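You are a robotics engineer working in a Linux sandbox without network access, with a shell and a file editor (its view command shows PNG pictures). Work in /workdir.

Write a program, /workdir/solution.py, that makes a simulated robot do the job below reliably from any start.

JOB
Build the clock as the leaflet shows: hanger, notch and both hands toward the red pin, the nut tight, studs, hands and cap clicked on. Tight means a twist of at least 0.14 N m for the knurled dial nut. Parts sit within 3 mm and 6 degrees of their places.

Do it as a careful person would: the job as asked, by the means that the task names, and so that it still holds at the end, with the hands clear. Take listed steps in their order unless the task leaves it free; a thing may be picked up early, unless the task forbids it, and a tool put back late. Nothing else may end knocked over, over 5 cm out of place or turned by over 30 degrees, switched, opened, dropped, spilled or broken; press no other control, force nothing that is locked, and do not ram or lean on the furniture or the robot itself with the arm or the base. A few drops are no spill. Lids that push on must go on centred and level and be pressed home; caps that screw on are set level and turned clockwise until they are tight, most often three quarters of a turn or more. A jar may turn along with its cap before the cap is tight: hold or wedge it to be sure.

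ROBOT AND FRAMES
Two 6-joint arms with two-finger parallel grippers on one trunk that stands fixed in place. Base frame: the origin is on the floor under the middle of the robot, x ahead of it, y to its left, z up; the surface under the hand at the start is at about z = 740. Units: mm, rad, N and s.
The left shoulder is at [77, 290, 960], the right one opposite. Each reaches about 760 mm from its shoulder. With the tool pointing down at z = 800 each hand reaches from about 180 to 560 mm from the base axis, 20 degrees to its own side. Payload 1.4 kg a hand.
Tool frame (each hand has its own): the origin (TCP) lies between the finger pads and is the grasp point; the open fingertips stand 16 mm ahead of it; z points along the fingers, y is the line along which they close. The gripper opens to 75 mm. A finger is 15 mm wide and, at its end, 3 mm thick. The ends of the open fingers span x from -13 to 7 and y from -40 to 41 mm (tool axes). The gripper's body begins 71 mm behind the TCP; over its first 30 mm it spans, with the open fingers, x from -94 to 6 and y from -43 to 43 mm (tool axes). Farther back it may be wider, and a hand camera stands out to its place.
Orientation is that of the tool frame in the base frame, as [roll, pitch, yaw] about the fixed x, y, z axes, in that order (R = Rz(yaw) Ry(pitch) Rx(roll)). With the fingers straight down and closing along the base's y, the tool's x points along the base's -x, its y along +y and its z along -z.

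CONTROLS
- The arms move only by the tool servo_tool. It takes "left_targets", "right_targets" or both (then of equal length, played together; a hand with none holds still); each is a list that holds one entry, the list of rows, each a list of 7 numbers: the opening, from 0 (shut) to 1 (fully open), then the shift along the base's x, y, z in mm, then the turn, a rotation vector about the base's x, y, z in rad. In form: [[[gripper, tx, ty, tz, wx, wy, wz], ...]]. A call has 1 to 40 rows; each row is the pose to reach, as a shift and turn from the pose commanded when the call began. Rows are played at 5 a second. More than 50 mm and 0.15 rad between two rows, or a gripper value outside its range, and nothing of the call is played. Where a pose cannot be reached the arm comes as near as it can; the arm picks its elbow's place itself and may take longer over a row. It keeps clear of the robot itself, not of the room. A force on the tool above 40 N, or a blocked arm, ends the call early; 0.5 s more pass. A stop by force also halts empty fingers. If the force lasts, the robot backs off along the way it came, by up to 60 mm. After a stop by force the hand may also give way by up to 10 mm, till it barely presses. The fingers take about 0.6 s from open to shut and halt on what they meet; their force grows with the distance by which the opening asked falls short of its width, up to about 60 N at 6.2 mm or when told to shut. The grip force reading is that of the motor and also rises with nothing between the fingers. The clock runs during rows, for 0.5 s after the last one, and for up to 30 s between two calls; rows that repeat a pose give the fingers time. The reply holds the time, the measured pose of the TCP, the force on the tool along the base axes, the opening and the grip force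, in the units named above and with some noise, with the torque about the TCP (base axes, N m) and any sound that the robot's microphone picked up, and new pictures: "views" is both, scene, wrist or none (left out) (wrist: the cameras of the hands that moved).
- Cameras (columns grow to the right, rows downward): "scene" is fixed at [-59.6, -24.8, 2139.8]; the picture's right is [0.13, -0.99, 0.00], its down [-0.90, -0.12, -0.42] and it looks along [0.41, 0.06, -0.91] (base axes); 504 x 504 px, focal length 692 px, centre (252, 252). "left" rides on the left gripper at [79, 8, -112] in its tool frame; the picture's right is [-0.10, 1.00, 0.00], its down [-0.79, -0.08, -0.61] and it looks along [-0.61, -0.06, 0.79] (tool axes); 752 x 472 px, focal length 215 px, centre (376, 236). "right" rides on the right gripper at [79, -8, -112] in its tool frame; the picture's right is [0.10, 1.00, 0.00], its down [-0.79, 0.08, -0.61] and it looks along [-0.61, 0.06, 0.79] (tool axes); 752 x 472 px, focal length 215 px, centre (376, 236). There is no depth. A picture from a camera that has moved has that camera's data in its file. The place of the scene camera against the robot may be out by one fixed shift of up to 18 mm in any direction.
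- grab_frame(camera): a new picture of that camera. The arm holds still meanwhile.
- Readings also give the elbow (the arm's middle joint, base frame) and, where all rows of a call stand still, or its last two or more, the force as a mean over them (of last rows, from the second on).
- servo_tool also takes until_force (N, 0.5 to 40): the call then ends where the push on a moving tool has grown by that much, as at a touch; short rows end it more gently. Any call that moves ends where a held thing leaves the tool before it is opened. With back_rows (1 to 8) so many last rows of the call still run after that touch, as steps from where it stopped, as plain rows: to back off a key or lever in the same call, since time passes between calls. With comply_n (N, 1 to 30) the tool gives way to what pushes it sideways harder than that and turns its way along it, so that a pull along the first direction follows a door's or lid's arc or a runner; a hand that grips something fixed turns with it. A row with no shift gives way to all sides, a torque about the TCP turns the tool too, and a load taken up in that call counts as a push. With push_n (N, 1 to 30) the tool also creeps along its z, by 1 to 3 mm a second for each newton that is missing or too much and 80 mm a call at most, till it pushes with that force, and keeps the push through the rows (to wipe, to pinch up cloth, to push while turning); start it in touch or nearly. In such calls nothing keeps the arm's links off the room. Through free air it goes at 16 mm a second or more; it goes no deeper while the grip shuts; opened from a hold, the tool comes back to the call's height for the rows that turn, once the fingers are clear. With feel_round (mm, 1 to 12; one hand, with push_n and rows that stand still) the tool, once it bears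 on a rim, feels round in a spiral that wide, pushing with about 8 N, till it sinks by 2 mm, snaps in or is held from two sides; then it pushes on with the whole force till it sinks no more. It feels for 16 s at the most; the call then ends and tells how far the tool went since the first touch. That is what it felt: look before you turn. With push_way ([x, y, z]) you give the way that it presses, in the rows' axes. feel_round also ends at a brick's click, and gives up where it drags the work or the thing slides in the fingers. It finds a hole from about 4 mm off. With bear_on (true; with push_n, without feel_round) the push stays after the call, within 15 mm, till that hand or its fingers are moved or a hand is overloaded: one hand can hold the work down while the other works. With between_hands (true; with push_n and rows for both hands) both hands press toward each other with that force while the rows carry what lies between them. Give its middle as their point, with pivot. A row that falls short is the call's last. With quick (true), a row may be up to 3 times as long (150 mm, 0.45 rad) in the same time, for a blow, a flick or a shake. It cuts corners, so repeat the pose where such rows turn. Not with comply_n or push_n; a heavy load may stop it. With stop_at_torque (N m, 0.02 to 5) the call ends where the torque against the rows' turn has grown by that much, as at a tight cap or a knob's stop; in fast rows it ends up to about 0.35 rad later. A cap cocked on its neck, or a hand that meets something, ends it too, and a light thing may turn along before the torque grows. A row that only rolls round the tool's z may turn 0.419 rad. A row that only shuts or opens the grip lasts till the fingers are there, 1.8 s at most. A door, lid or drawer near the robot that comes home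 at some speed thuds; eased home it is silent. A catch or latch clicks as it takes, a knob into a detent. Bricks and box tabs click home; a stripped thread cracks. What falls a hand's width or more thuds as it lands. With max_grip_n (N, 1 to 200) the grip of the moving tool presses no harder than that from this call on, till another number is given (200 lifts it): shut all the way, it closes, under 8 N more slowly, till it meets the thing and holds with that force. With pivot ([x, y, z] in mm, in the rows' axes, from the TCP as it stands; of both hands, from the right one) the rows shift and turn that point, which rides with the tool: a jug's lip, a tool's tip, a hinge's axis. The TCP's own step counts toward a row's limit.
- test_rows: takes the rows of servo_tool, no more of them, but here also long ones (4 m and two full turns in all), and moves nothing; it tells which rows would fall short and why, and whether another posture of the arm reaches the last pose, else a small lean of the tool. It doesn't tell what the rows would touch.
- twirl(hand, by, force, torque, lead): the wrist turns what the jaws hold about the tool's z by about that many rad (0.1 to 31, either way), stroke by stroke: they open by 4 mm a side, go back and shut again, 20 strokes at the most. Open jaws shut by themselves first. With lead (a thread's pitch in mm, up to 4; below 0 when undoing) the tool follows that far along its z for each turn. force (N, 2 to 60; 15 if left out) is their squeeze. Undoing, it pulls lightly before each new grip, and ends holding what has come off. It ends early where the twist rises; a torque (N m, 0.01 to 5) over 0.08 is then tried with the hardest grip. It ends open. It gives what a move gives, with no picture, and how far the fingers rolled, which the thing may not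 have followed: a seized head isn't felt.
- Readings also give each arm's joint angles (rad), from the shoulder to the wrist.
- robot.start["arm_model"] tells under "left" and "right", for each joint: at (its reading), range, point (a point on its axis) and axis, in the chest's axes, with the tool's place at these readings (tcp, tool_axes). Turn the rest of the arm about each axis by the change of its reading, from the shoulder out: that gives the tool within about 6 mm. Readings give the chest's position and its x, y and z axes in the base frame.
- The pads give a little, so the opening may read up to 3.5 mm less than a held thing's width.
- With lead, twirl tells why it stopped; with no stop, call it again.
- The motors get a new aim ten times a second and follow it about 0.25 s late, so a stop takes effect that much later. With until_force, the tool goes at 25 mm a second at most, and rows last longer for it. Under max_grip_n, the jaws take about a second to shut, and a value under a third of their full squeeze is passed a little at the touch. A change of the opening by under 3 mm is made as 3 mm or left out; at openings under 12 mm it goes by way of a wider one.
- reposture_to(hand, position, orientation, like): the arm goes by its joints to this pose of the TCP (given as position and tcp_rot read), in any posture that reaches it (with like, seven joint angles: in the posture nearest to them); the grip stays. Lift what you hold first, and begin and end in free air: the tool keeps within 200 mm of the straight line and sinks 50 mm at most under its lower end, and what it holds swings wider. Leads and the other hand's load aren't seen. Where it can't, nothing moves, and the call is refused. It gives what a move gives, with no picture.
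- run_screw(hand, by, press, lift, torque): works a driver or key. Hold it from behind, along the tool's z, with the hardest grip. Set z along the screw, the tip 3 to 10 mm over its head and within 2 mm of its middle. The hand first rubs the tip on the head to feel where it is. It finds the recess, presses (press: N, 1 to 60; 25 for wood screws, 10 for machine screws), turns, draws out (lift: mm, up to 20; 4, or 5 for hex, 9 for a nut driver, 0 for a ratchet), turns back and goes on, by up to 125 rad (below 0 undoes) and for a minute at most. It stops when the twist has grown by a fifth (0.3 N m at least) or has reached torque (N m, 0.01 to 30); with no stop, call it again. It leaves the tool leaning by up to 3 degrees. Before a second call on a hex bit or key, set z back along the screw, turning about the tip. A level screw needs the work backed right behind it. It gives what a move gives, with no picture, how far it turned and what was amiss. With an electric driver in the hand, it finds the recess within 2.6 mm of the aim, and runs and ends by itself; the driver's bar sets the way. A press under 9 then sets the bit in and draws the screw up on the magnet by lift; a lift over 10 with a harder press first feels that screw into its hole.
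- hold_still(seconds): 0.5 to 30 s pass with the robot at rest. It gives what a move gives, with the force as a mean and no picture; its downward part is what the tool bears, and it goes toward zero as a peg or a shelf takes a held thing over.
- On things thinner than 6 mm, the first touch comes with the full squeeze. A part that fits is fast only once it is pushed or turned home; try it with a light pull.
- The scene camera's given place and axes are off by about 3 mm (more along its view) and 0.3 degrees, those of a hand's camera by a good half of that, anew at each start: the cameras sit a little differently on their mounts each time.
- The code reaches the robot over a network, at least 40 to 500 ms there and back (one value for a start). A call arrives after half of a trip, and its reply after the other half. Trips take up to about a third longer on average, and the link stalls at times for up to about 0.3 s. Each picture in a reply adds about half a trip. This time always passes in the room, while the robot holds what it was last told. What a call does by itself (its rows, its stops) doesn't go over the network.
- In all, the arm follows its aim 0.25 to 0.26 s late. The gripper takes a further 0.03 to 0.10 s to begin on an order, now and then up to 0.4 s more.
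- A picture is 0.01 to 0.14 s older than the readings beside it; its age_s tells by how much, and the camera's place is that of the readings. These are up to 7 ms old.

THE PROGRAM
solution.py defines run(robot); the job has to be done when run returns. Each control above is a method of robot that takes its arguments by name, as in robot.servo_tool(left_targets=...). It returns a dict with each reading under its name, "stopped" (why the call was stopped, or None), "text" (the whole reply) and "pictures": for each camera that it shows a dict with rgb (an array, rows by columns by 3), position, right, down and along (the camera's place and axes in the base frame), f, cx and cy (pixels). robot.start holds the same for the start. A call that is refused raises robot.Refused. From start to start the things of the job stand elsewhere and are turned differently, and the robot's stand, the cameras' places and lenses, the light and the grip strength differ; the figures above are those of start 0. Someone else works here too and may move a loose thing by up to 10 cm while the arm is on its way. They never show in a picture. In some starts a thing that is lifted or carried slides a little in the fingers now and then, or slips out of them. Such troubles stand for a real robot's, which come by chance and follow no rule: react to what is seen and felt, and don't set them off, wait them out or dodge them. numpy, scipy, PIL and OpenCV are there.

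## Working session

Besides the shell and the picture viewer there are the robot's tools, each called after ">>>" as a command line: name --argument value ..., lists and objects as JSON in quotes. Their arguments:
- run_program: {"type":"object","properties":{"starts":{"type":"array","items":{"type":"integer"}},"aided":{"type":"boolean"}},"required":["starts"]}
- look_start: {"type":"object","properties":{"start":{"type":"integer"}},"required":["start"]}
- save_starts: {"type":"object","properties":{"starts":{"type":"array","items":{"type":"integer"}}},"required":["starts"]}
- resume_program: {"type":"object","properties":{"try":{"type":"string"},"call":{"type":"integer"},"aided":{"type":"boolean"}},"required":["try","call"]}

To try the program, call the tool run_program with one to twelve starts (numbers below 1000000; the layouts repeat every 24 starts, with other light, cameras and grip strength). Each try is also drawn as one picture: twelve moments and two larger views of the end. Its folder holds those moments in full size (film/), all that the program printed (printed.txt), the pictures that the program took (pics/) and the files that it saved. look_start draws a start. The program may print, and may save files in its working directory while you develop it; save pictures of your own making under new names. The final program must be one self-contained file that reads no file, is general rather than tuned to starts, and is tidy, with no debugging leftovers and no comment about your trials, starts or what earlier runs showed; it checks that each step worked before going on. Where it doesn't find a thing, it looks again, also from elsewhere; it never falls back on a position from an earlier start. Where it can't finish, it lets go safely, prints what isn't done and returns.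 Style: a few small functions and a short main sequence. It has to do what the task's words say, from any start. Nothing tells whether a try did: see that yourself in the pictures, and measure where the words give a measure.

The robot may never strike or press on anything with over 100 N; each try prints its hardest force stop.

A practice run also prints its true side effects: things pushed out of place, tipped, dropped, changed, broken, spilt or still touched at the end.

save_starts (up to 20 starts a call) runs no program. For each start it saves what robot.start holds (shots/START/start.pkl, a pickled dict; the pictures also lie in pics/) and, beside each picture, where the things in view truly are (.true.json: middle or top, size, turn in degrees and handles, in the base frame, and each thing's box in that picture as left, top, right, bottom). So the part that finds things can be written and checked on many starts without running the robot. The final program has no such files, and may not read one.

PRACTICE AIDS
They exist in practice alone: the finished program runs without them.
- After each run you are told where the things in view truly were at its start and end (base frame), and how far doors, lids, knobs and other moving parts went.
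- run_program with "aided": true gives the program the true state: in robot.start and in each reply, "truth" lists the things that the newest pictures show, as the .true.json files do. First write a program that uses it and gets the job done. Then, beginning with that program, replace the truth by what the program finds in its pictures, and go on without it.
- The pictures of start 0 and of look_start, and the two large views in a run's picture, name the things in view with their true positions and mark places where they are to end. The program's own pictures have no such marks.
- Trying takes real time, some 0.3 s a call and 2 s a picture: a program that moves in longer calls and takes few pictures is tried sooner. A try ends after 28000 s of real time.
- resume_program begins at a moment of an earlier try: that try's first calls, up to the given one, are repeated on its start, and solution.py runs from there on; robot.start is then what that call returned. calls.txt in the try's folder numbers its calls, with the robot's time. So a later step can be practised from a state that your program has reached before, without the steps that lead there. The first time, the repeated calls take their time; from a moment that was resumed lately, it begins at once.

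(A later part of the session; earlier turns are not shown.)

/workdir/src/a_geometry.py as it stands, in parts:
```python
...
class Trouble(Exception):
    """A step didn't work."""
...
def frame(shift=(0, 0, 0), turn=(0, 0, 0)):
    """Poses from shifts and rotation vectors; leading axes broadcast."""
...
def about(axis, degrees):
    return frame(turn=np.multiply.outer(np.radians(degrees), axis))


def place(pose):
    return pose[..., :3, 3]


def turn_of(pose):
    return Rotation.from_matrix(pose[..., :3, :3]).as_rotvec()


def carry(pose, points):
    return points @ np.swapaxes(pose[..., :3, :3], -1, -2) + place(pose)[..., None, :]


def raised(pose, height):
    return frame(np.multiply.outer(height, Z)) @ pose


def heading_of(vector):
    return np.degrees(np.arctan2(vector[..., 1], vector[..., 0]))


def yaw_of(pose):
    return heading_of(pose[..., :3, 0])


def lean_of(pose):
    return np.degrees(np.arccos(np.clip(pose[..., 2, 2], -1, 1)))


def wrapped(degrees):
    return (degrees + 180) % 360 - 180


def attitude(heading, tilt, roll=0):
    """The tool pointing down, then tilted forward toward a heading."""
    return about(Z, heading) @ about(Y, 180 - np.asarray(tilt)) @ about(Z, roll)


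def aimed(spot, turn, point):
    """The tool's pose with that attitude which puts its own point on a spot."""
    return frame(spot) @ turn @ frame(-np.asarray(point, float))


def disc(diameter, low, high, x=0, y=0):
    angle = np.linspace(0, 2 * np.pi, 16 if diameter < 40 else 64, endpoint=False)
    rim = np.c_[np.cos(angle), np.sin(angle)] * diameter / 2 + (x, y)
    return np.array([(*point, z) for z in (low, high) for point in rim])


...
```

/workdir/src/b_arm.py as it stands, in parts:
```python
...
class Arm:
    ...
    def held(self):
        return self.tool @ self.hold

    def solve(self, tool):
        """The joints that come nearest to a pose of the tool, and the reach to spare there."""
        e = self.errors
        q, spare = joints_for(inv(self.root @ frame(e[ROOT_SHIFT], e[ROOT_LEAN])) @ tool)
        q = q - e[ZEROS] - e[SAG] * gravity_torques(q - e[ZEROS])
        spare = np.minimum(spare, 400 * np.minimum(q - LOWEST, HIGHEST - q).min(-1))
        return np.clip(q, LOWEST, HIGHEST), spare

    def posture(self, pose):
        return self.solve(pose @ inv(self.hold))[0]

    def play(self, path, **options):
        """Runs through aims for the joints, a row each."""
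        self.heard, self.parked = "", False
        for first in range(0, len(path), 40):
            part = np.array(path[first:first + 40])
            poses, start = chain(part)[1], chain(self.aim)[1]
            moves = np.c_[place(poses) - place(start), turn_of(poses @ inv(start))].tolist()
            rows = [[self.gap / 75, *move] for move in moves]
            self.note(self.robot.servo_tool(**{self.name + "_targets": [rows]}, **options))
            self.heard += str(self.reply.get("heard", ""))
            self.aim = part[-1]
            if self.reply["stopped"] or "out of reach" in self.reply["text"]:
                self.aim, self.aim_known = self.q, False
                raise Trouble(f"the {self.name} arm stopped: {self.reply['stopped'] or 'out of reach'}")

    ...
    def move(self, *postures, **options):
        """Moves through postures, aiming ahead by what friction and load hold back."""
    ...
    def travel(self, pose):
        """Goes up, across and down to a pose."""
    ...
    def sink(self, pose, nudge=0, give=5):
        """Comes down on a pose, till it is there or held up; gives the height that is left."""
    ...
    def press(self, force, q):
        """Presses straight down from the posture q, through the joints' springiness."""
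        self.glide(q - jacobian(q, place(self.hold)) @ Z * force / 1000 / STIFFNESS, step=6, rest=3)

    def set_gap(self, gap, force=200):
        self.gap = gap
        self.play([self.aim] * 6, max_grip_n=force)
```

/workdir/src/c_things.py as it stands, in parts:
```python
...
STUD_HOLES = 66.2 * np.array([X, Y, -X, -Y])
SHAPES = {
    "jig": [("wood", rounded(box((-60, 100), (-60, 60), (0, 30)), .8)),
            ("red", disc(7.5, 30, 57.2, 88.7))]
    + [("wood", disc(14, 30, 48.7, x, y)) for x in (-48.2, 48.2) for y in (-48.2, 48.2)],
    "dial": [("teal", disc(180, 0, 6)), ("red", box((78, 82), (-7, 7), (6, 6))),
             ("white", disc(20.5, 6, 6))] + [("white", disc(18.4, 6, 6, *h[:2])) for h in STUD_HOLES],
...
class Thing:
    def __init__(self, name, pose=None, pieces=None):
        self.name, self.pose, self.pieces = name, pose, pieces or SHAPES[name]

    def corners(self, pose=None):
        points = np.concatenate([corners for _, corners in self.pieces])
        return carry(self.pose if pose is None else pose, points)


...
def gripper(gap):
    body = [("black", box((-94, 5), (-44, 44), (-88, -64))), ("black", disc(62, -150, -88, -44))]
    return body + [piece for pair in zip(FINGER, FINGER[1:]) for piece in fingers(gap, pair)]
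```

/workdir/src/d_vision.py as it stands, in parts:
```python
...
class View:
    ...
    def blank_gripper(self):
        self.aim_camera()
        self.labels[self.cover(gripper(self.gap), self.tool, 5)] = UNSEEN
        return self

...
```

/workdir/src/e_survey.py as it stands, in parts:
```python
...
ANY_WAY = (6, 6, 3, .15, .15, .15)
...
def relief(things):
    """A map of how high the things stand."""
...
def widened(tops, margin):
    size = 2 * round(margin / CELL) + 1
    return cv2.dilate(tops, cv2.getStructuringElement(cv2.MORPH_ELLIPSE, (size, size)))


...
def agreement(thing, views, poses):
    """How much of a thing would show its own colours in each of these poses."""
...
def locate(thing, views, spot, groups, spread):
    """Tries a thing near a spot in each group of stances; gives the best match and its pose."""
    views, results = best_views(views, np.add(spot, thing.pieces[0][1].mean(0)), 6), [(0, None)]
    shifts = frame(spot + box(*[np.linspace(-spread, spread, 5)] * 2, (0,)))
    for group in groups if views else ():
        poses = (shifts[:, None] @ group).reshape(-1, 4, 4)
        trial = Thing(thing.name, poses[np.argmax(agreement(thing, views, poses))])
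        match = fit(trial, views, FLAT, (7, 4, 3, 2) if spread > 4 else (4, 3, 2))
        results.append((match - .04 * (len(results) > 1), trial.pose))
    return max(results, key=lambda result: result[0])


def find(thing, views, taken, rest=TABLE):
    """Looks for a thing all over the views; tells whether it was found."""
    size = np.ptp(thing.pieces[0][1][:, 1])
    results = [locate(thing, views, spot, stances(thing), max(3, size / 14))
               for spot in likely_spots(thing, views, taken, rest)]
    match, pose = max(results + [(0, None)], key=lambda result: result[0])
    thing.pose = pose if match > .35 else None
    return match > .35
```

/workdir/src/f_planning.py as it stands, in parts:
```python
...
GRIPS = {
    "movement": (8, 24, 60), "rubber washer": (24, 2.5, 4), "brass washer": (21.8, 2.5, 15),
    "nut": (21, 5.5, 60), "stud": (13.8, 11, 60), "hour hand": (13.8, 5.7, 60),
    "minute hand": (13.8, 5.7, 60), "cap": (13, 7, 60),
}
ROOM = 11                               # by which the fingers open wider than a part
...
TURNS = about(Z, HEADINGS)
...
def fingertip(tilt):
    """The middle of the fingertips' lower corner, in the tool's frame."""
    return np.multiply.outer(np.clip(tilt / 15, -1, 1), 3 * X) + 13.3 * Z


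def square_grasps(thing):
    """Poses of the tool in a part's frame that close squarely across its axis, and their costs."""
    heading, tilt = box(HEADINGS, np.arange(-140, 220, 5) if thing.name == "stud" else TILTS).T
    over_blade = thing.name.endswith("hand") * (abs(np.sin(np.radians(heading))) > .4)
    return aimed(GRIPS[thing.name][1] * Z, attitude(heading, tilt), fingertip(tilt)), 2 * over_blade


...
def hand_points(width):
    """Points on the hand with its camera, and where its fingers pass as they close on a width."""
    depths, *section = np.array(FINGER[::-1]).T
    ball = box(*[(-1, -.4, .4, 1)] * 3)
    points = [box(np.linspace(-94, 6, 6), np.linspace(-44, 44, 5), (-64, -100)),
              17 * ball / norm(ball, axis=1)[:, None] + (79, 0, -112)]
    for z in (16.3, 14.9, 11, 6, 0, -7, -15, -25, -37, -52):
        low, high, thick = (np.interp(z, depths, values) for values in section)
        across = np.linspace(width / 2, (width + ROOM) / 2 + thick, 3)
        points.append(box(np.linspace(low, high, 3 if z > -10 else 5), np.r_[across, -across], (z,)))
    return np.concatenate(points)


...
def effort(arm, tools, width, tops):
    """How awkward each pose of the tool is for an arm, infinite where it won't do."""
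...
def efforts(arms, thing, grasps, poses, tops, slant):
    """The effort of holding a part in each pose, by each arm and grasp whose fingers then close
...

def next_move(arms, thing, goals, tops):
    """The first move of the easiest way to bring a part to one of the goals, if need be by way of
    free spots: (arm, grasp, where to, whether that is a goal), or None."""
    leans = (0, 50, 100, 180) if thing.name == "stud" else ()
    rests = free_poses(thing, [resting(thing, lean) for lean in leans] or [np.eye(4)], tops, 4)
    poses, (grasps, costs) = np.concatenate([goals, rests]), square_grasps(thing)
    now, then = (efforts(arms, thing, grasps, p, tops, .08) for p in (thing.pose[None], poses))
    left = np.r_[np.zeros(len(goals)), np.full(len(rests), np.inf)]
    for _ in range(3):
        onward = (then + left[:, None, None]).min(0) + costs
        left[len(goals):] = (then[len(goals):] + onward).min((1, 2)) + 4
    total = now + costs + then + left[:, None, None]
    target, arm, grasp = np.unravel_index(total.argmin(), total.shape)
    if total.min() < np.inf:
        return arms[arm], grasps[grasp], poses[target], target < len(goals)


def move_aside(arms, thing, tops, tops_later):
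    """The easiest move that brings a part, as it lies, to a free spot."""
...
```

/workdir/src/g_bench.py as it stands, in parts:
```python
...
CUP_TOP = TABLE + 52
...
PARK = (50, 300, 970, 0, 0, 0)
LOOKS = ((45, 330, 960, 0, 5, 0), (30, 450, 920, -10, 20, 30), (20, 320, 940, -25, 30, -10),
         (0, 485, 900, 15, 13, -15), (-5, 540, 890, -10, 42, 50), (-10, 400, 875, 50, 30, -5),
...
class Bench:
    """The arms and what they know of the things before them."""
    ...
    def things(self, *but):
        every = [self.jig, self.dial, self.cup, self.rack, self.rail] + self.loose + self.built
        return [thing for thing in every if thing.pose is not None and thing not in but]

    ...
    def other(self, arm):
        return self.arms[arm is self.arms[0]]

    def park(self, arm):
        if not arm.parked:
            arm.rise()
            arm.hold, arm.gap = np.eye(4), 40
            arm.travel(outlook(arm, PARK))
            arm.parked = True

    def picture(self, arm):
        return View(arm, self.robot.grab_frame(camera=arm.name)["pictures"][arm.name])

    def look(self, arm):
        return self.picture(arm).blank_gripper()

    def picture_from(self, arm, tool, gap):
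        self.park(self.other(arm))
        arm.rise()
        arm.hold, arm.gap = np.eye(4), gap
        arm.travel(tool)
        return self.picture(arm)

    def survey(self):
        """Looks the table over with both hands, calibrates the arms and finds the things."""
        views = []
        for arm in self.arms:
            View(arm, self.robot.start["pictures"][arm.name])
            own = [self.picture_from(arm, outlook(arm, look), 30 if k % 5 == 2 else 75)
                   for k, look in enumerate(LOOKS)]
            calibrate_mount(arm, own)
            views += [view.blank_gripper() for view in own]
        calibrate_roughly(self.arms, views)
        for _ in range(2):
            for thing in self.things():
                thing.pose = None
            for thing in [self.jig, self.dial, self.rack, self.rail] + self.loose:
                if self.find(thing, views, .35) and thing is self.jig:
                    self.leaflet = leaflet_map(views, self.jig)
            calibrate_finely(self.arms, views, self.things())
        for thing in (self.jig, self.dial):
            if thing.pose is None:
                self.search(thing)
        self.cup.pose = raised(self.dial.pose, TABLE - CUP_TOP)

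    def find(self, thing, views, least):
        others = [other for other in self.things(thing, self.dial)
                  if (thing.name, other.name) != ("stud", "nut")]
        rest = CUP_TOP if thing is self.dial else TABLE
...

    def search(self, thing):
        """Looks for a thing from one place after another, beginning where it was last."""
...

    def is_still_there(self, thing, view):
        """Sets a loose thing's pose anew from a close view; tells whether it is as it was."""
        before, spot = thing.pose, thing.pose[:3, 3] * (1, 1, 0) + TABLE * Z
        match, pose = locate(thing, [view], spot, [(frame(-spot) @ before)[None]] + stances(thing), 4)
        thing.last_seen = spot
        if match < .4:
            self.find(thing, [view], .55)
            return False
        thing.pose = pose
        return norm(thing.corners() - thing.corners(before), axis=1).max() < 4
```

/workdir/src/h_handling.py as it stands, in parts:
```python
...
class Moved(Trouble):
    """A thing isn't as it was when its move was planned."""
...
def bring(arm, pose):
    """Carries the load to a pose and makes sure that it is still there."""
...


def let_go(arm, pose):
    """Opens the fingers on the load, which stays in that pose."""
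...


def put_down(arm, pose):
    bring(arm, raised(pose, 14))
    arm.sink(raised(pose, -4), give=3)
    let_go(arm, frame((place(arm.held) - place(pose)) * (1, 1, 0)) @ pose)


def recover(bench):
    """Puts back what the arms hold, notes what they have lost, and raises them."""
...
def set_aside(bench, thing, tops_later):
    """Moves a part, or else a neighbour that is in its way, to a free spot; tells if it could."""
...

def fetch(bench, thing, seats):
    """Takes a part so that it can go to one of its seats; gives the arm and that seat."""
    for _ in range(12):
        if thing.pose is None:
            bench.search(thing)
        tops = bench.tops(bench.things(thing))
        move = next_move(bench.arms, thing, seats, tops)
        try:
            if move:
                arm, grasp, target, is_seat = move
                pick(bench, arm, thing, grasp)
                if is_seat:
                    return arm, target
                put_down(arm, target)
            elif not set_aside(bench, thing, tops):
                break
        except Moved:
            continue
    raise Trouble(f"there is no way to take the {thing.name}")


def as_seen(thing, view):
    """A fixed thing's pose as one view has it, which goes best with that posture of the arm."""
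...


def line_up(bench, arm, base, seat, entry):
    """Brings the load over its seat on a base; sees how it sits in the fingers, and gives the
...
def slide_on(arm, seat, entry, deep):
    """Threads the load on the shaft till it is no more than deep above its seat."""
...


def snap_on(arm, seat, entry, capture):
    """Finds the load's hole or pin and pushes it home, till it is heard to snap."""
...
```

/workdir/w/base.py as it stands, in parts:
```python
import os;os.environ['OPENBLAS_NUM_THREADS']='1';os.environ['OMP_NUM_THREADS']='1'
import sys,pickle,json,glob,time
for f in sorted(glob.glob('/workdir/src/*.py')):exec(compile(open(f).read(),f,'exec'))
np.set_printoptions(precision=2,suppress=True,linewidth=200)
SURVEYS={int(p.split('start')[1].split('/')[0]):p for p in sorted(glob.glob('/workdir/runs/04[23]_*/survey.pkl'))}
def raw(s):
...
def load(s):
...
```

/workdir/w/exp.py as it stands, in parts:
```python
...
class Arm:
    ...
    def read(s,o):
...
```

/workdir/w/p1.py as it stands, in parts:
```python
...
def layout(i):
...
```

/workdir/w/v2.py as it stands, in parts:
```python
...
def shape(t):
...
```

```bash
cd /workdir; python - <<'EOF'
import re
def sub(f,a,b):
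    s=open(f).read();assert s.count(a)==1,(f,a,s.count(a));open(f,'w').write(s.replace(a,b))
sub('src/c_things.py','''        self.name, self.pose, self.pieces = name, pose, pieces or SHAPES[name]
''','''        self.name, self.pose, self.pieces = name, pose, pieces or SHAPES[name]
        self.last_seen = np.array([450, 0, TABLE])
''')
sub('src/c_things.py','''    body = [("black", box((-94, 5), (-44, 44), (-88, -64))), ("black", disc(62, -150, -88, -44))]
''','''    body = [("black", box((-94, 5), (-44, 44), (-88, -64))), ("black", disc(62, -200, -88, -44))]
''')
sub('src/e_survey.py','''def find(thing, views, taken, rest=TABLE):''','''def find(thing, views, taken, rest, least):''')
sub('src/e_survey.py','''    thing.pose = pose if match > .35 else None
    return match > .35''','''    thing.pose = pose if match > least else None
    return match > least''')
sub('src/e_survey.py','''        results.append((match - .04 * (len(results) > 1), trial.pose))''','''        unusual = .04 + .1 * (trial.corners()[:, 2].min() > spot[2] + 4)
        results.append((match - unusual * (group is not groups[0]), trial.pose))''')
sub('src/f_planning.py','''    points = [box(np.linspace(-94, 6, 6), np.linspace(-44, 44, 5), (-64, -100)),
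''','''    points = [box(np.linspace(-94, 6, 6), np.linspace(-44, 44, 5), (-64, -100)),
              box((-76, -12), (-32, 32), (-140, -200)),
''')
sub('src/f_planning.py','''def next_move(arms, thing, goals, tops):
    """The first move of the easiest way to bring a part to one of the goals, if need be by way of
    free spots: (arm, grasp, where to, whether that is a goal), or None."""''','''def next_move(arms, thing, goals, tops, helpers=()):
    """The first move of the easiest way to bring a part to one of the goals, if need be by way of
    free spots: (arm, grasp, where to, whether that is a goal), or None. Helpers are, for each
    arm, the other hand as it will stand when the part is at its goal."""''')
sub('src/f_planning.py','''    left = np.r_[np.zeros(len(goals)), np.full(len(rests), np.inf)]
''','''    for k, helper in enumerate(helpers):
        crowded = np.maximum(tops, widened(relief([helper]), 16)) if helper else tops + np.inf
        then[:len(goals), k] = efforts(arms[k:k + 1], thing, grasps, goals, crowded, .08)[:, 0]
    left = np.r_[np.zeros(len(goals)), np.full(len(rests), np.inf)]
''')
sub('src/g_bench.py','''LOOKS = ((45, 330, 960, 0, 5, 0), (30''','''LOOKS = ((45, 330, 960, 0, 5, 0), (35, 300, 890, 10, -10, -20), (30''')
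sub('src/g_bench.py','''        self.cup.pose = raised(self.dial.pose, TABLE - CUP_TOP)
''','''        self.cup.pose = raised(self.dial.pose, TABLE - CUP_TOP)
        for part in self.loose:
            part.last_seen = place(self.cup.pose)
''')
sub('src/h_handling.py','''def fetch(bench, thing, seats):''','''def fetch(bench, thing, seats, helpers=()):''')
sub('src/h_handling.py','''next_move(bench.arms, thing, seats, tops)''','''next_move(bench.arms, thing, seats, tops, helpers)''')
EOF
cat > src/i_steps.py <<'EOF'


# ------------------------------------------------------------------- the steps

SHAFT_TOP = TABLE + 88.5
# The height of each part's underside over the dial's, and how near it must come to go on.
SEATS = {"hour hand": (19, 1), "minute hand": (27, .8), "cap": (35.5, 1)}
TIGHT = .3                              # N m as the motors read it, their friction included


def part_named(bench, name):
    """A loose part of that kind; one that has been found, if there is one."""
    return min((part for part in bench.loose if part.name == name), key=lambda part: part.pose is None)


def build_in(bench, arm, base, seat):
    """Lets go of the load and looks whether it is on its seat."""
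    part = arm.load
    let_go(arm, seat)
    arm.move(*arm.posture(raised(arm.held, np.array([10, 20, 30]))), step=8, rest=3)
    view = bench.look(arm)
    seat_seen = as_seen(base, view) @ inv(base.pose) @ seat
    heights = np.arange(SHAFT_TOP - seat[2, 3])
    likely = agreement(part, [view], raised(seat_seen, heights)) - heights / 200
    seen = Thing(part.name, raised(seat_seen, heights[likely.argmax()]))
    match = fit(seen, [view], (.7, .7, 3, 0, 0, .1))
    print("   built_in", part.name, match, place(inv(seat_seen) @ seen.pose), yaw_of(inv(seat_seen) @ seen.pose))
    if match < .2 or seen.pose[2, 3] > seat_seen[2, 3] + 3:
        part.pose, part.last_seen = None if match < .2 else seat @ inv(seat_seen) @ seen.pose, place(seat)
        raise Trouble(f"the {part.name} isn't on its seat")
    bench.loose.remove(part)
    bench.built.append(part)


def clear_round_jig(bench):
    """Moves the parts that lie on others, or couldn't be taken once the dial is on the jig."""
    later = Thing("dial", raised(bench.jig.pose, 49))
    for part in [part for part in bench.loose if part.pose is not None]:
        tops = bench.tops(bench.things(part, bench.dial) + [later])
        for _ in range(3):
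            if (part.corners()[:, 2].min() < TABLE + 4 and move_aside(bench.arms, part, tops, tops)
                    or not set_aside(bench, part, tops)):
                break
            tops = bench.tops(bench.things(part, bench.dial) + [later])


def seat_movement(bench):
    """Sets the movement into its pocket, one corner first."""
    arm, seat = fetch(bench, part_named(bench, "movement"), raised(bench.jig.pose, 30)[None])
    seat_seen = line_up(bench, arm, bench.jig, seat, 12)
    corner = np.sign(place(inv(seat) @ arm.root)) * (1, 1, 0)
    way = ((-2.5, 14, 7), (-2.5, 0, 7), (3.5, 0, 7), (3.5, -1, 3), (3.5, -4, 0), (0, -4, 0))
    for twist in (0, 1.2, -1.2, 2.4, -2.4):
        for shift, height, lean in way:
            pose = (seat_seen @ about(Z, twist) @ frame((28 + shift) * corner + height * Z)
                    @ about(np.cross(Z, corner) / norm(corner), lean) @ frame(-28 * corner))
            arm.move(arm.posture(pose), step=2.5)
        print("   movement", place(inv(seat_seen) @ arm.held))
        if arm.held[2, 3] < seat_seen[2, 3] + 2.5:
            return build_in(bench, arm, bench.jig, seat)
        arm.move(arm.posture(raised(seat_seen, 20)), step=6)
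    raise Trouble("the movement doesn't go into its pocket")


def put_on_shaft(bench, name, base, height, above, deep):
    """Threads a washer or the nut on the shaft, and lets it go a little above its seat."""
    arm, goal = fetch(bench, part_named(bench, name), raised(base.pose, height + above) @ TURNS)
    entry = SHAFT_TOP - goal[2, 3]
    slide_on(arm, line_up(bench, arm, base, goal, entry), entry, deep)
    build_in(bench, arm, base, raised(goal, -above))


def dial_grasp(bench, seat):
    """The arm and the tool's pose that take the dial's rim from above, and the level hold after."""
    heading, roll = box(np.arange(0, 360, 3), (90, -90)).T
    level, pitched = attitude(heading, 90, roll), attitude(heading, 63, roll)
    rims = -69 * level[:, :3, 2]
    holds = inv(aimed(rims + 3 * Z, level, 16 * Z))
    tools = bench.dial.pose @ aimed(rims - 1.5 * Z, pitched, 16 * Z)
    spare = [np.minimum(arm.solve(tools)[1], arm.solve(seat @ inv(holds))[1]) for arm in bench.arms]
    arm, best = np.unravel_index(np.argmax(spare), np.shape(spare))
    return bench.arms[arm], inv(bench.dial.pose) @ tools[best], holds[best]


def take_dial(bench, arm, grasp, hold):
    """Takes the dial by its rim; it tips into the plane of the fingers as it leaves the cup."""
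    dial = bench.dial
    view = bench.picture_from(arm, dial.pose @ grasp @ frame(-45 * Z), 33).blank_gripper()
    match = fit(dial, [view], (3, 3, 1, 0, 0, .02))
    print("   dial", match, place(dial.pose))
    if match < .3:
        dial.pose, dial.last_seen = None, place(dial.pose)
        raise Moved("the dial has moved")
    tool = dial.pose @ grasp
    arm.move(*arm.posture(tool @ frame(np.outer((-25, -10, 0), Z))), step=6)
    arm.set_gap(0, 15)
    if not 3 < arm.opening < 20:
        arm.set_gap(33)
        arm.move(arm.posture(tool @ frame(-45 * Z)), step=6)
        raise Trouble("the fingers missed the dial")
    arm.move(*arm.posture(raised(tool, np.array([15, 40, 70, 120]))), step=6)
    arm.set_gap(0)
    arm.load, arm.taken, arm.hold = dial, (tool, np.eye(4), 5.5), hold


def mount_dial(bench):
    """One arm carries the dial to the shaft while the other one watches."""
    dial, seat = bench.dial, raised(bench.jig.pose, 49)
    if dial.pose is None:
        bench.search(dial)
    arm, grasp, hold = dial_grasp(bench, raised(seat, 9))
    take_dial(bench, arm, grasp, hold)
    watcher = bench.other(arm)
    watcher.hold, watcher.gap = np.eye(4), 0
    watcher.travel(frame(place(seat) + (-60, 130 * watcher.side, 160)) @ attitude(-15 * watcher.side, 20))
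    view = bench.look(watcher)
    seat = frame(place(as_seen(bench.built[0], view)) + 19 * Z) @ about(Z, yaw_of(as_seen(bench.jig, view)))
    goal = raised(seat, 9) @ about(np.cross(Z, hold[2, :3]), 1.5)
    entry = SHAFT_TOP - goal[2, 3]
    bring(arm, raised(goal, entry + 45))
    for height in (25, 14, None):
        seen = Thing("dial", arm.held)
        match = fit(seen, [bench.look(watcher)], (10, 10, 10, .1, .1, .1), (12, 8, 5, 3, 2))
        print("   dial in hand", match, place(inv(arm.held) @ seen.pose), np.degrees(turn_of(inv(arm.held) @ seen.pose)),
              "off", place(inv(goal) @ seen.pose), np.degrees(turn_of(inv(goal) @ seen.pose)))
        if match < .35:
            raise Trouble("the dial isn't seen in the hand")
        arm.hold = inv(arm.tool) @ seen.pose
        for above in (height + 5, height) if height else ():
            arm.droop = arm.aim - arm.lead - arm.q + arm.slack
            arm.move(arm.posture(raised(goal, entry + above)), step=4)
    slide_on(arm, goal, entry, 3.5)
    arm.set_gap(14)
    away = arm.tool @ frame(np.outer((-15, -30, -45), Z))
    arm.load, arm.hold, arm.droop, dial.pose = None, np.eye(4), np.zeros(6), seat
    arm.move(*arm.posture(away), step=5)
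    seen = Thing("dial", seat)
    match = fit(seen, [bench.look(watcher)], ANY_WAY)
    off = inv(seat) @ seen.pose
    print("   dial on", match, place(off), np.degrees(turn_of(off)))
    if match < .35 or norm(place(off)) > 3 or lean_of(off) > 2 or abs(yaw_of(off)) > 4:
        raise Trouble("the dial isn't on its seat")


def nut_strokes(bench):
    """The arm and the tool's poses for the longest clockwise stroke round the nut."""
    nut, tops, best = bench.built[-1], bench.tops(bench.things(bench.built[-1])), (0,)
    for arm, tilt in itertools.product(bench.arms, range(15, 50, 5)):
        headings = heading_of(place(nut.pose) - place(arm.root)) + np.arange(80, -81, -5)
        tools = aimed(place(bench.dial.pose) + 14 * Z, attitude(headings, tilt), fingertip(tilt))
        good = (effort(arm, tools, GRIPS["nut"][0], tops) < np.inf) & (arm.solve(tools)[1] > 10)
        stretch = max(np.split(np.arange(len(good)), np.flatnonzero(~good)), key=len)
        stretch = stretch[good[stretch]]
        if len(stretch) > best[0]:
            best = len(stretch), arm, tools[stretch]
    if best[0] < 5:
        raise Trouble("there is no way to turn the nut")
    return best[1:]


def tighten_nut(bench):
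    """Turns the nut stroke by stroke, till the wrist feels it tight."""
    arm, tools = nut_strokes(bench)
    width = GRIPS["nut"][0]
    view = bench.picture_from(arm, raised(tools[len(tools) // 2], 40), width + ROOM).blank_gripper()
    tools = frame(place(as_seen(bench.dial, view)) - place(bench.dial.pose)) @ tools
    arm.travel(tools[0])
    for _ in range(10 * 72 // len(tools)):
        arm.set_gap(0)
        if abs(arm.opening - width) > 4:
            arm.set_gap(width + ROOM)
            raise Trouble("the fingers missed the nut")
        twists = []
        for first in range(1, len(tools), 4):
            arm.move(*arm.posture(raised(tools[first:first + 4], -2)), step=11)
            twists.append(arm.reply[arm.name + "_torque"][2])
            if twists[-1] > TIGHT:
                break
        print("   twists", twists)
        arm.set_gap(width + ROOM)
        if twists[-1] > TIGHT:
            return
        arm.move(*arm.posture(tools[::-1]), step=11)
    raise Trouble("the nut doesn't get tight")


def holding_hand(bench, arm, hole):
    """A hand, as far as can be to its own side, that holds the dial down against a push at a hole."""
    spots = box(*[np.arange(-45, 46, 15)] * 2, (11,))
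    spots = spots[(norm(spots[:, :2], axis=1) > 30) & (spots @ hole < 18 * norm(hole))]
    heading, tilt = box(np.arange(-90, 91, 15), np.arange(10, 51, 10)).T
    tools = aimed(carry(bench.dial.pose, spots)[:, None], attitude(heading, tilt), fingertip(tilt)).reshape(-1, 4, 4)
    sideways = arm.side * carry(tools, box((-44,), (0,), (16, -150)))[..., 1] @ (1, .5)
    cost = effort(arm, tools, 0, bench.tops(bench.things())) - sideways / 10
    if cost.min() < np.inf:
        return Thing("hand", tools[cost.argmin()], gripper(0) + [(None, disc(34, -129, -95, 79))])


def hold_dial(arm, hand):
    arm.hold, arm.gap = frame(16 * Z), 0
    spot = hand.pose @ arm.hold
    arm.travel(raised(spot, 8))
    arm.sink(raised(spot, -14), give=3)
    arm.press(10, arm.q)


def put_in_stud(bench, hole):
    """One hand pushes a stud into a hole, while the other keeps the clock from tipping."""
    hands = [holding_hand(bench, bench.other(arm), hole) for arm in bench.arms]
    seats = bench.dial.pose @ frame(hole + Z) @ TURNS
    arm, seat = fetch(bench, part_named(bench, "stud"), seats, hands)
    seat_seen = line_up(bench, arm, bench.dial, seat, 5)
    hold_dial(bench.other(arm), hands[bench.arms.index(arm)])
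    snap_on(arm, seat_seen, 5, 1.3)
    bench.park(bench.other(arm))
    build_in(bench, arm, bench.dial, seat)


def click_on(bench, name):
    """Pushes a hand or the cap home on the shaft."""
    height, capture = SEATS[name]
    seats = raised(bench.dial.pose, height) @ (TURNS if name == "cap" else TURNS[:1])
    arm, seat = fetch(bench, part_named(bench, name), seats)
    entry = SHAFT_TOP - seat[2, 3]
    snap_on(arm, line_up(bench, arm, bench.dial, seat, entry), entry, capture)
    build_in(bench, arm, bench.dial, seat)


STEPS = [
    ("finding the parts", Bench.survey),
    ("making room", clear_round_jig),
    ("the movement", seat_movement),
    ("the rubber washer", lambda bench: put_on_shaft(bench, "rubber washer", bench.jig, 46, 4, 12)),
    ("the dial", mount_dial),
    ("the brass washer", lambda bench: put_on_shaft(bench, "brass washer", bench.dial, 6, 4, 4)),
    ("the nut", lambda bench: put_on_shaft(bench, "nut", bench.dial, 13.5, -2, 4.5)),
    ("tightening the nut", tighten_nut),
    *[(f"stud {k + 1}", lambda bench, hole=hole: put_in_stud(bench, hole)) for k, hole in enumerate(STUD_HOLES)],
    *[(f"the {name}", lambda bench, name=name: click_on(bench, name)) for name in SEATS],
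]


def attempt(bench, step):
    """Does a step, and does it again if it goes wrong; tells whether it was done."""
    for _ in range(4):
        try:
            recover(bench)
            step(bench)
            return True
        except (Trouble, bench.robot.Refused) as trouble:
            print(trouble)
    return False


def run(robot):
    bench = Bench(robot)
    to_do = list(STEPS)
    while to_do and attempt(bench, to_do[0][1]):
        to_do.pop(0)
    for arm in bench.arms:
        attempt(bench, lambda bench: bench.park(arm))
    print("Not done: " + ", ".join(name for name, _ in to_do) if to_do else "The clock is built.")
EOF
cat > w/dev.py <<'EOF'
# development wrapper: logs, checkpoints, resume
import os;os.environ['OPENBLAS_NUM_THREADS']='1';os.environ['OMP_NUM_THREADS']='1'
import sys,pickle,json,glob,time,types,traceback,builtins
M=types.ModuleType('clk');sys.modules['clk']=M
for f in sorted(glob.glob('/workdir/src/*.py')):exec(compile(open(f).read(),f,'exec'),M.__dict__)
import numpy as np,cv2
from numpy.linalg import inv,norm
np.set_printoptions(precision=1,suppress=True,linewidth=200)
CFG={};exec(open('/workdir/w/cfg.py').read(),CFG)
LOG=[]
def log(*a):
    open('log.txt','a').write(' '.join(('%.2f'%x if isinstance(x,float) else str(x)) for x in a)+'\n')
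def say(*a):
    log('##',*a)
    if not str(a[0]).startswith('  '):builtins.print(*a)
M.print=say
class Rob:
    def __init__(s,r):s.r=r;s.start=r.start;s.Refused=r.Refused;s.n=0;s.t=0;s.truth=[];s.pics=0
    def __getattr__(s,k):
        f=getattr(s.r,k)
        def g(**kw):
            o=f(**kw);s.n+=1;s.t=o.get('time',s.t)
            if o.get('truth'):s.truth=o['truth']
            if k=='grab_frame':s.pics+=1
            if o.get('stopped') or o.get('heard') or 'out of reach' in o['text']:log('   !!',s.n,o.get('stopped'),o.get('heard'),o['text'][:200].replace('\n',' | ') if 'out of reach' in o['text'] else '')
            return o
        return g
R=None
def tru(name,near=None):
    c=[t for t in R.truth if (name in t['name'] and not(name=='dial' and ('nut' in t['name'] or 'washer' in t['name'] or 'stud' in t['name'])))]
    if near is not None:c.sort(key=lambda t:norm(np.array(t['centre'][:2])-near[:2]))
    return 'TRUE %s yaw %s tilt %s'%(c[0]['centre'],c[0].get('yaw'),c[0].get('tilt')) if c else ''
def desc(T):return '%s h%.0f t%.0f r%.0f'%(M.place(T),M.wrapped(M.heading_of(T[:3,1])-90),np.degrees(np.arcsin(-T[2,0])),np.degrees(np.arcsin(T[2,1])))
def wrap(owner,name,pre=None,post=None):
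    f=getattr(owner,name)
    def g(*a,**k):
        if pre:pre(*a,**k)
        o=f(*a,**k)
        if post:post(o,*a,**k)
        return o
    setattr(owner,name,g)
wrap(M,'pick',lambda b,a,t,g:log(R.n,'pick',a.name,t.name,M.place(t.pose),'lean %.0f'%M.lean_of(t.pose),desc(t.pose@g)),lambda o,b,a,t,g:log(R.n,'  picked, opening',a.opening,'tool off',M.place(a.tool)-M.place(t.pose@g)))
wrap(M,'put_down',lambda a,p:log(R.n,'put_down',a.name,M.place(p),'lean %.0f'%M.lean_of(p),desc(p@inv(a.hold))))
wrap(M.Bench,'search',lambda b,t:log(R.n,'search',t.name,t.last_seen),lambda o,b,t:log(R.n,'  found',M.place(t.pose),tru(t.name,M.place(t.pose))))
def still(o,b,t,v):log(R.n,'  still',o,None if t.pose is None else M.place(t.pose),'yaw',None if t.pose is None else M.yaw_of(t.pose),tru(t.name,t.last_seen))
wrap(M.Bench,'is_still_there',None,still)
H={}
wrap(M,'line_up',lambda b,a,base,s,e:(H.update(h=a.hold),log(R.n,'line_up',a.name,desc(s@inv(a.hold)),'spare %.0f'%a.solve(s@inv(a.hold))[1])),lambda o,b,a,base,s,e:log(R.n,'  hold change',a.held[:3,:3]@M.place(inv(H['h'])@a.hold),'%.1f deg'%M.yaw_of(inv(H['h'])@a.hold),'seat change',M.place(o)-M.place(s),'held',M.place(a.held),tru(a.load.name,M.place(s))))
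wrap(M.Arm,'sink',None,lambda o,a,p,*r,**k:log(R.n,'    sink',a.name[0],M.place(a.held)-M.place(p),'F',a.reply[a.name+'_force']))
wrap(M.Arm,'press',None,lambda o,a,f,q:log(R.n,'    press',a.name[0],f,M.place(a.held),'F',a.reply[a.name+'_force'],a.heard))
wrap(M,'build_in',lambda b,a,base,s:H.update(n=a.load.name),lambda o,b,a,base,s:log(R.n,'  built',M.place(s),tru(H['n'],M.place(s))))
FITS=[]
def fitlog(o,t,views,*a,**k):
    if len(views)==1 and CFG.get('draw',1) and H.get('on'):
        v=views[0];FITS.append((R.n,t.name,t.pose,t.pieces,o,v))
wrap(M,'fit',None,fitlog)
def flush():
    seen={}
    for n,name,pose,pieces,o,v in FITS:
        seen.setdefault(n,dict(rgb=cv2.imencode('.jpg',v.rgb,[1,97])[1],camera=v.camera,tool=v.tool,q=v.q,gap=v.gap,arm=v.arm.name,f=v.focus,mid=v.middle,fits=[]))['fits'].append((name,pose,o))
    for n,d in seen.items():pickle.dump(d,open(f'v{n}.pkl','wb'))
    FITS.clear()
def save(b,k):
    b.robot=None
    for a in b.arms:a.robot=None;a.reply={x:y for x,y in a.reply.items() if x!='pictures'}
    pickle.dump((b,k,R.n),open(f'ck{k}.pkl','wb'))
    b.robot=R
    for a in b.arms:a.robot=R
def run(robot):
    global R
    R=Rob(robot);t0=time.time()
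    if CFG.get('resume'):
        b,k,R.n=pickle.load(open('/workdir/runs/'+CFG['resume'],'rb'));b.robot=R
        for a in b.arms:a.robot=R
    else:b,k=M.Bench(R),0
    try:
        while k<min(len(M.STEPS),CFG.get('until',99)):
            H['on']=k>0
            log('=====',k,M.STEPS[k][0],'call',R.n,'time',R.t,'real %.0f'%(time.time()-t0))
            ok=M.attempt(b,M.STEPS[k][1]);flush()
            if not ok:break
            if k==0:
                for t in b.things():log('   ',t.name,M.place(t.pose),'yaw %.1f lean %.0f'%(M.yaw_of(t.pose),M.lean_of(t.pose)))
                log('    missing',[t.name for t in b.loose+[b.rack,b.rail] if t.pose is None])
            k+=1;save(b,k)
        if CFG.get('extra'):CFG['extra'](M,b,R,log)
        for a in b.arms:M.attempt(b,lambda b:b.park(a))
    except Exception:
        flush();say(traceback.format_exc()[-900:])
    say('END at step',k,'of',len(M.STEPS),'calls',R.n,'time',R.t,'real %.0f'%(time.time()-t0))
EOF
echo "until=3" > w/cfg.py
echo "exec(open('/workdir/w/dev.py').read())" > solution.py
cat > w/p8.py <<'EOF'
exec(open('/workdir/w/p1.py').read().split("if __name__")[0])
done=set()
for i in range(24):
    A,J,D,cup,P,fx=layout(i);key=tuple(place(D.pose).round(-1))
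    if key in done:continue
    done.add(key)
    b=Bench.__new__(Bench);b.arms=A;b.jig,b.dial,b.cup=J,D,cup;b.rack=b.rail=Thing('rack');b.loose=[];b.built=[Thing('movement',raised(J.pose,30))];b.leaflet=CELLS[...,0]>J.pose[0,3]+208
    seat=raised(J.pose,58);a,g,h=dial_grasp(b,seat);T=D.pose@g
    print(i,key,a.name,'head %.0f'%heading_of(T[:3,2]),'up',T[2,1].round(1),'spare',a.solve(T)[1].round(),a.solve(T@frame(-45*Z))[1].round(),a.solve(raised(T,120))[1].round(),a.solve(seat@inv(h))[1].round(),a.solve(raised(seat,75)@inv(h))[1].round(),a.solve(seat@inv(h)@frame(-45*Z))[1].round(),a.solve(seat@inv(h))[0])
    w=b.other(a);print('   watcher',w.solve(frame(place(seat) + (-60, 130 * w.side, 151)) @ attitude(-15 * w.side, 20))[1])
    D.pose=raised(J.pose,49);b.built.append(Thing('nut',raised(D.pose,7.5)))
    a,T=nut_strokes(b);print('   nut',a.name,len(T),heading_of(T[[0,-1],:3,2]),np.degrees(np.arcsin(-T[0,2,0])))
    f=lambda T:'%d/%d'%(wrapped(heading_of(T[:3,1])-90),np.degrees(np.arcsin(-T[2,0])))
    for hole in STUD_HOLES:
        t0=time.time();hs=[holding_hand(b,b.other(a),hole) for a in A];txt=''
        st=Thing('stud',frame((330,0,740)));tops=b.tops(b.things());G=D.pose@frame(hole+Z)@TURNS;gr,_=square_grasps(st)
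        for k,a in enumerate(A):
            if hs[k] is None:txt+=' | none';continue
            e=efforts([a],st,gr,G[:1],np.maximum(tops,widened(relief([hs[k]]),16)),.08)[0,0]
            txt+=' | %s hold %s %s work %s %.1f n=%d'%(a.name[0],(place(hs[k].pose@frame(14*Z))-place(D.pose))[:2].round(),f(hs[k].pose),f(G[0]@gr[e.argmin()]),e.min(),(e<np.inf).sum())
        print('   ',hole[:2].round(),txt,'%.1fs'%(time.time()-t0))
EOF
python w/p8.py
```

```text
0 (np.float64(580.0), np.float64(280.0), np.float64(790.0)) right head 46 up 0.9 spare 52.0 94.0 50.0 67.0 95.0 45.0 [ 0.2   1.33 -0.05 -1.31  1.21  1.57]
   watcher 91.81752333185972
   nut left 33 [  51.48 -108.52] 25.0
    [66.  0.]  | l hold [-44. -47.] -75/9 work -59/40 1.4 n=27 | r hold [-44.  47.] 75/9 work 50/45 1.7 n=17 0.2s
    [ 0. 66.]  | l hold [-44. -47.] -75/9 work 80/-14 3.7 n=21 | r hold [-44.  17.] 75/9 work 0/-40 inf n=0 0.2s
    [-66.  -0.]  | l hold [-14. -43.] 59/50 work -50/55 5.1 n=3 | r hold [-14.  47.] 75/9 work 0/-40 inf n=0 0.2s
    [ -0. -66.]  | l hold [-44. -13.] 75/50 work 0/-40 inf n=0 | r hold [-44.  47.] 75/9 work 100/60 3.1 n=12 0.1s
1 (np.float64(620.0), np.float64(340.0), np.float64(790.0)) left head -8 up 0.9 spare 133.0 127.0 133.0 49.0 49.0 11.0 [-0.86  1.32 -0.01 -1.34  1.33  1.57]
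   watcher -3.046964239400836
   nut left 29 [ 48.59 -91.41] 34.99999999999999
    [66.  0.]  | l hold [-44. -43.] 59/50 work -30/40 0.8 n=29 | r hold [-44.  47.] 75/9 work 59/60 4.2 n=3 0.1s
    [ 0. 66.]  | l hold [-44. -43.] 59/50 work -10/29 0.3 n=133 | r hold [-44.  17.] 75/9 work 0/-40 inf n=0 0.1s
    [-66.  -0.]  | l hold [-14. -43.] 59/50 work -50/55 5.1 n=3 | r hold [-13.  47.] 45/20 work 0/-40 inf n=0 0.1s
    [ -0. -66.]  | l hold [-44. -13.] 59/50 work 0/-40 inf n=0 | r hold [-44.  47.] 75/9 work 90/60 4.7 n=1 0.1s
2 (np.float64(580.0), np.float64(240.0), np.float64(790.0)) right head 46 up 0.9 spare 86.0 128.0 84.0 53.0 53.0 15.0 [ 0.1   1.32 -0.   -1.34  1.32  1.57]
   watcher 77.05519767797
   nut left 29 [  36.89 -103.11] 40.00000000000002
    [66.  0.]  | l hold [-44. -47.] -75/9 work -50/45 1.5 n=21 | r hold [-44.  47.] 75/9 work 50/45 1.5 n=21 0.2s
    [ 0. 66.]  | l hold [-44. -47.] -75/9 work 80/-14 3.9 n=15 | r hold [-44.  17.] 75/9 work 0/-40 inf n=0 0.2s
    [-66.  -0.]  | l hold [-14. -47.] -75/9 work 0/-40 inf n=0 | r hold [-14.  47.] 75/9 work 0/-40 inf n=0 0.1s
    [ -0. -66.]  | l hold [-44. -17.] -75/9 work 0/-40 inf n=0 | r hold [-44.  47.] 75/9 work 100/60 3.3 n=17 0.1s
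4 (np.float64(580.0), np.float64(340.0), np.float64(790.0)) right head 61 up -0.9 spare 17.0 58.0 15.0 37.0 37.0 -2.0 [ 0.32  1.32  0.   -1.34  1.36 -1.57]
   watcher 101.33231415143933
   nut left 33 [  56.5 -103.5] 15.000000000000014
    [66.  0.]  | l hold [-44. -43.] 75/50 work -30/34 0.5 n=60 | r hold [-44.  47.] 75/9 work 50/55 2.4 n=13 0.2s
    [ 0. 66.]  | l hold [-44. -43.] 75/50 work -20/24 0.2 n=206 | r hold [-44.  17.] 75/9 work 0/-40 inf n=0 0.2s
    [-66.  -0.]  | l hold [-14. -43.] 75/50 work -50/55 2.1 n=21 | r hold [-14.  47.] 75/9 work 0/-40 inf n=0 0.1s
    [ -0. -66.]  | l hold [-44. -13.] 75/50 work 0/-40 inf n=0 | r hold [-44.  47.] 75/9 work 100/60 3.1 n=6 0.1s
5 (np.float64(580.0), np.float64(380.0), np.float64(790.0)) left head -2 up 0.9 spare 97.0 57.0 134.0 -10.0 2.0 -41.0 [-0.87  1.25  0.23 -1.48  1.45  1.57]
   watcher 6.357747227942184
   nut left 33 [ 61.94 -98.06] 15.000000000000012
    [66.  0.]  | l hold [-44. -43.] 75/50 work -30/29 0.4 n=70 | r hold [-44.  47.] 75/9 work 50/55 2.9 n=6 0.2s
    [ 0. 66.]  | l hold [-44. -43.] 75/50 work -10/25 0.2 n=214 | r hold [-44.  17.] 75/9 work 0/-40 inf n=0 0.2s
    [-66.  -0.]  | l hold [-14. -43.] 59/50 work -50/55 5.2 n=3 | r hold [-14.  47.] 75/9 work 0/-40 inf n=0 0.1s
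    [ -0. -66.]  | l hold [-44. -13.] 75/50 work 0/-40 inf n=0 | r hold [-44.  47.] 75/9 work 100/60 3.4 n=3 0.2s
7 (np.float64(620.0), np.float64(380.0), np.float64(790.0)) left head -2 up 0.9 spare 138.0 134.0 138.0 35.0 35.0 -4.0 [-0.79  1.3   0.05 -1.38  1.36  1.57]
   watcher -28.6962826805742
   nut left 31 [ 58.61 -91.39] 29.999999999999996
    [66.  0.]  | l hold [-44. -43.] 59/50 work -30/40 0.7 n=34 | r hold [-44.  47.] 75/9 work 0/-40 inf n=0 0.2s
    [ 0. 66.]  | l hold [-44. -43.] 59/50 work -10/29 0.3 n=156 | r hold [-44.  17.] 75/9 work 0/-40 inf n=0 0.2s
    [-66.  -0.]  | l hold [-14. -43.] 59/50 work -50/55 5.2 n=3 | r hold [-14.  47.] 75/9 work 0/-40 inf n=0 0.2s
    [ -0. -66.]  | l hold [-44. -13.] 59/50 work 0/-40 inf n=0 | r hold [-44.  47.] 75/9 work 90/60 5.8 n=1 0.2s
9 (np.float64(620.0), np.float64(240.0), np.float64(790.0)) left head -20 up 0.9 spare 122.0 115.0 122.0 86.0 87.0 51.0 [-0.97  1.37 -0.17 -1.23  1.23  1.57]
   watcher 37.08726467497445
   nut left 23 [ 24.53 -85.47] 45.000000000000014
    [66.  0.]  | l hold [-42. -47.] -30/20 work -69/60 3.4 n=2 | r hold [-42.  47.] 30/20 work 70/60 3.4 n=2 0.2s
    [ 0. 66.]  | l hold [-42. -47.] -30/20 work -30/34 0.4 n=62 | r hold [-44.  13.] -59/50 work 0/-40 inf n=0 0.1s
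    [-66.  -0.]  | l hold [-14. -43.] 59/50 work -50/55 5.1 n=3 | r hold [-14.  43.] -59/50 work 50/55 5.1 n=3 0.1s
    [ -0. -66.]  | l hold [-44. -13.] 59/50 work 0/-40 inf n=0 | r hold [-42.  47.] 30/20 work 30/34 0.4 n=63 0.1s
21 (np.float64(580.0), np.float64(180.0), np.float64(790.0)) left head -26 up 0.9 spare 109.0 69.0 121.0 76.0 76.0 40.0 [-1.1   1.35 -0.11 -1.27  1.26  1.57]
   watcher 91.81752333185972
   nut right 33 [108.52 -51.48] 25.0
    [66.  0.]  | l hold [-44. -47.] -75/9 work -50/45 1.7 n=17 | r hold [-44.  47.] 75/9 work 59/40 1.4 n=27 0.2s
    [ 0. 66.]  | l hold [-44. -47.] -75/9 work 80/-14 4.6 n=10 | r hold [-44.  13.] -75/50 work 0/-40 inf n=0 0.1s
    [-66.  -0.]  | l hold [-14. -47.] -75/9 work 0/-40 inf n=0 | r hold [-14.  43.] -59/50 work 50/55 5.1 n=3 0.1s
    [ -0. -66.]  | l hold [-44. -17.] -75/9 work 0/-40 inf n=0 | r hold [-44.  47.] 75/9 work 100/60 3.5 n=23 0.1s
22 (np.float64(580.0), np.float64(80.0), np.float64(790.0)) left head -29 up -0.9 spare 175.0 150.0 230.0 76.0 87.0 51.0 [-1.13  1.34 -0.08 -1.29  1.23 -1.57]
   watcher 105.25747506914979
   nut right 33 [ 98.06 -61.94] 15.000000000000014
    [66.  0.]  | l hold [-44. -47.] -75/9 work -50/55 2.9 n=6 | r hold [-44.  43.] -75/50 work 30/29 0.4 n=70 0.2s
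    [ 0. 66.]  | l hold [-44. -47.] -75/9 work -100/55 6.9 n=1 | r hold [-44.  13.] -75/50 work 0/-40 inf n=0 0.1s
    [-66.  -0.]  | l hold [-14. -47.] -75/9 work 0/-40 inf n=0 | r hold [-14.  43.] -59/50 work 50/55 5.2 n=3 0.1s
    [ -0. -66.]  | l hold [-44. -17.] -75/9 work 0/-40 inf n=0 | r hold [-44.  43.] -75/50 work 10/25 0.2 n=215 0.1s
```

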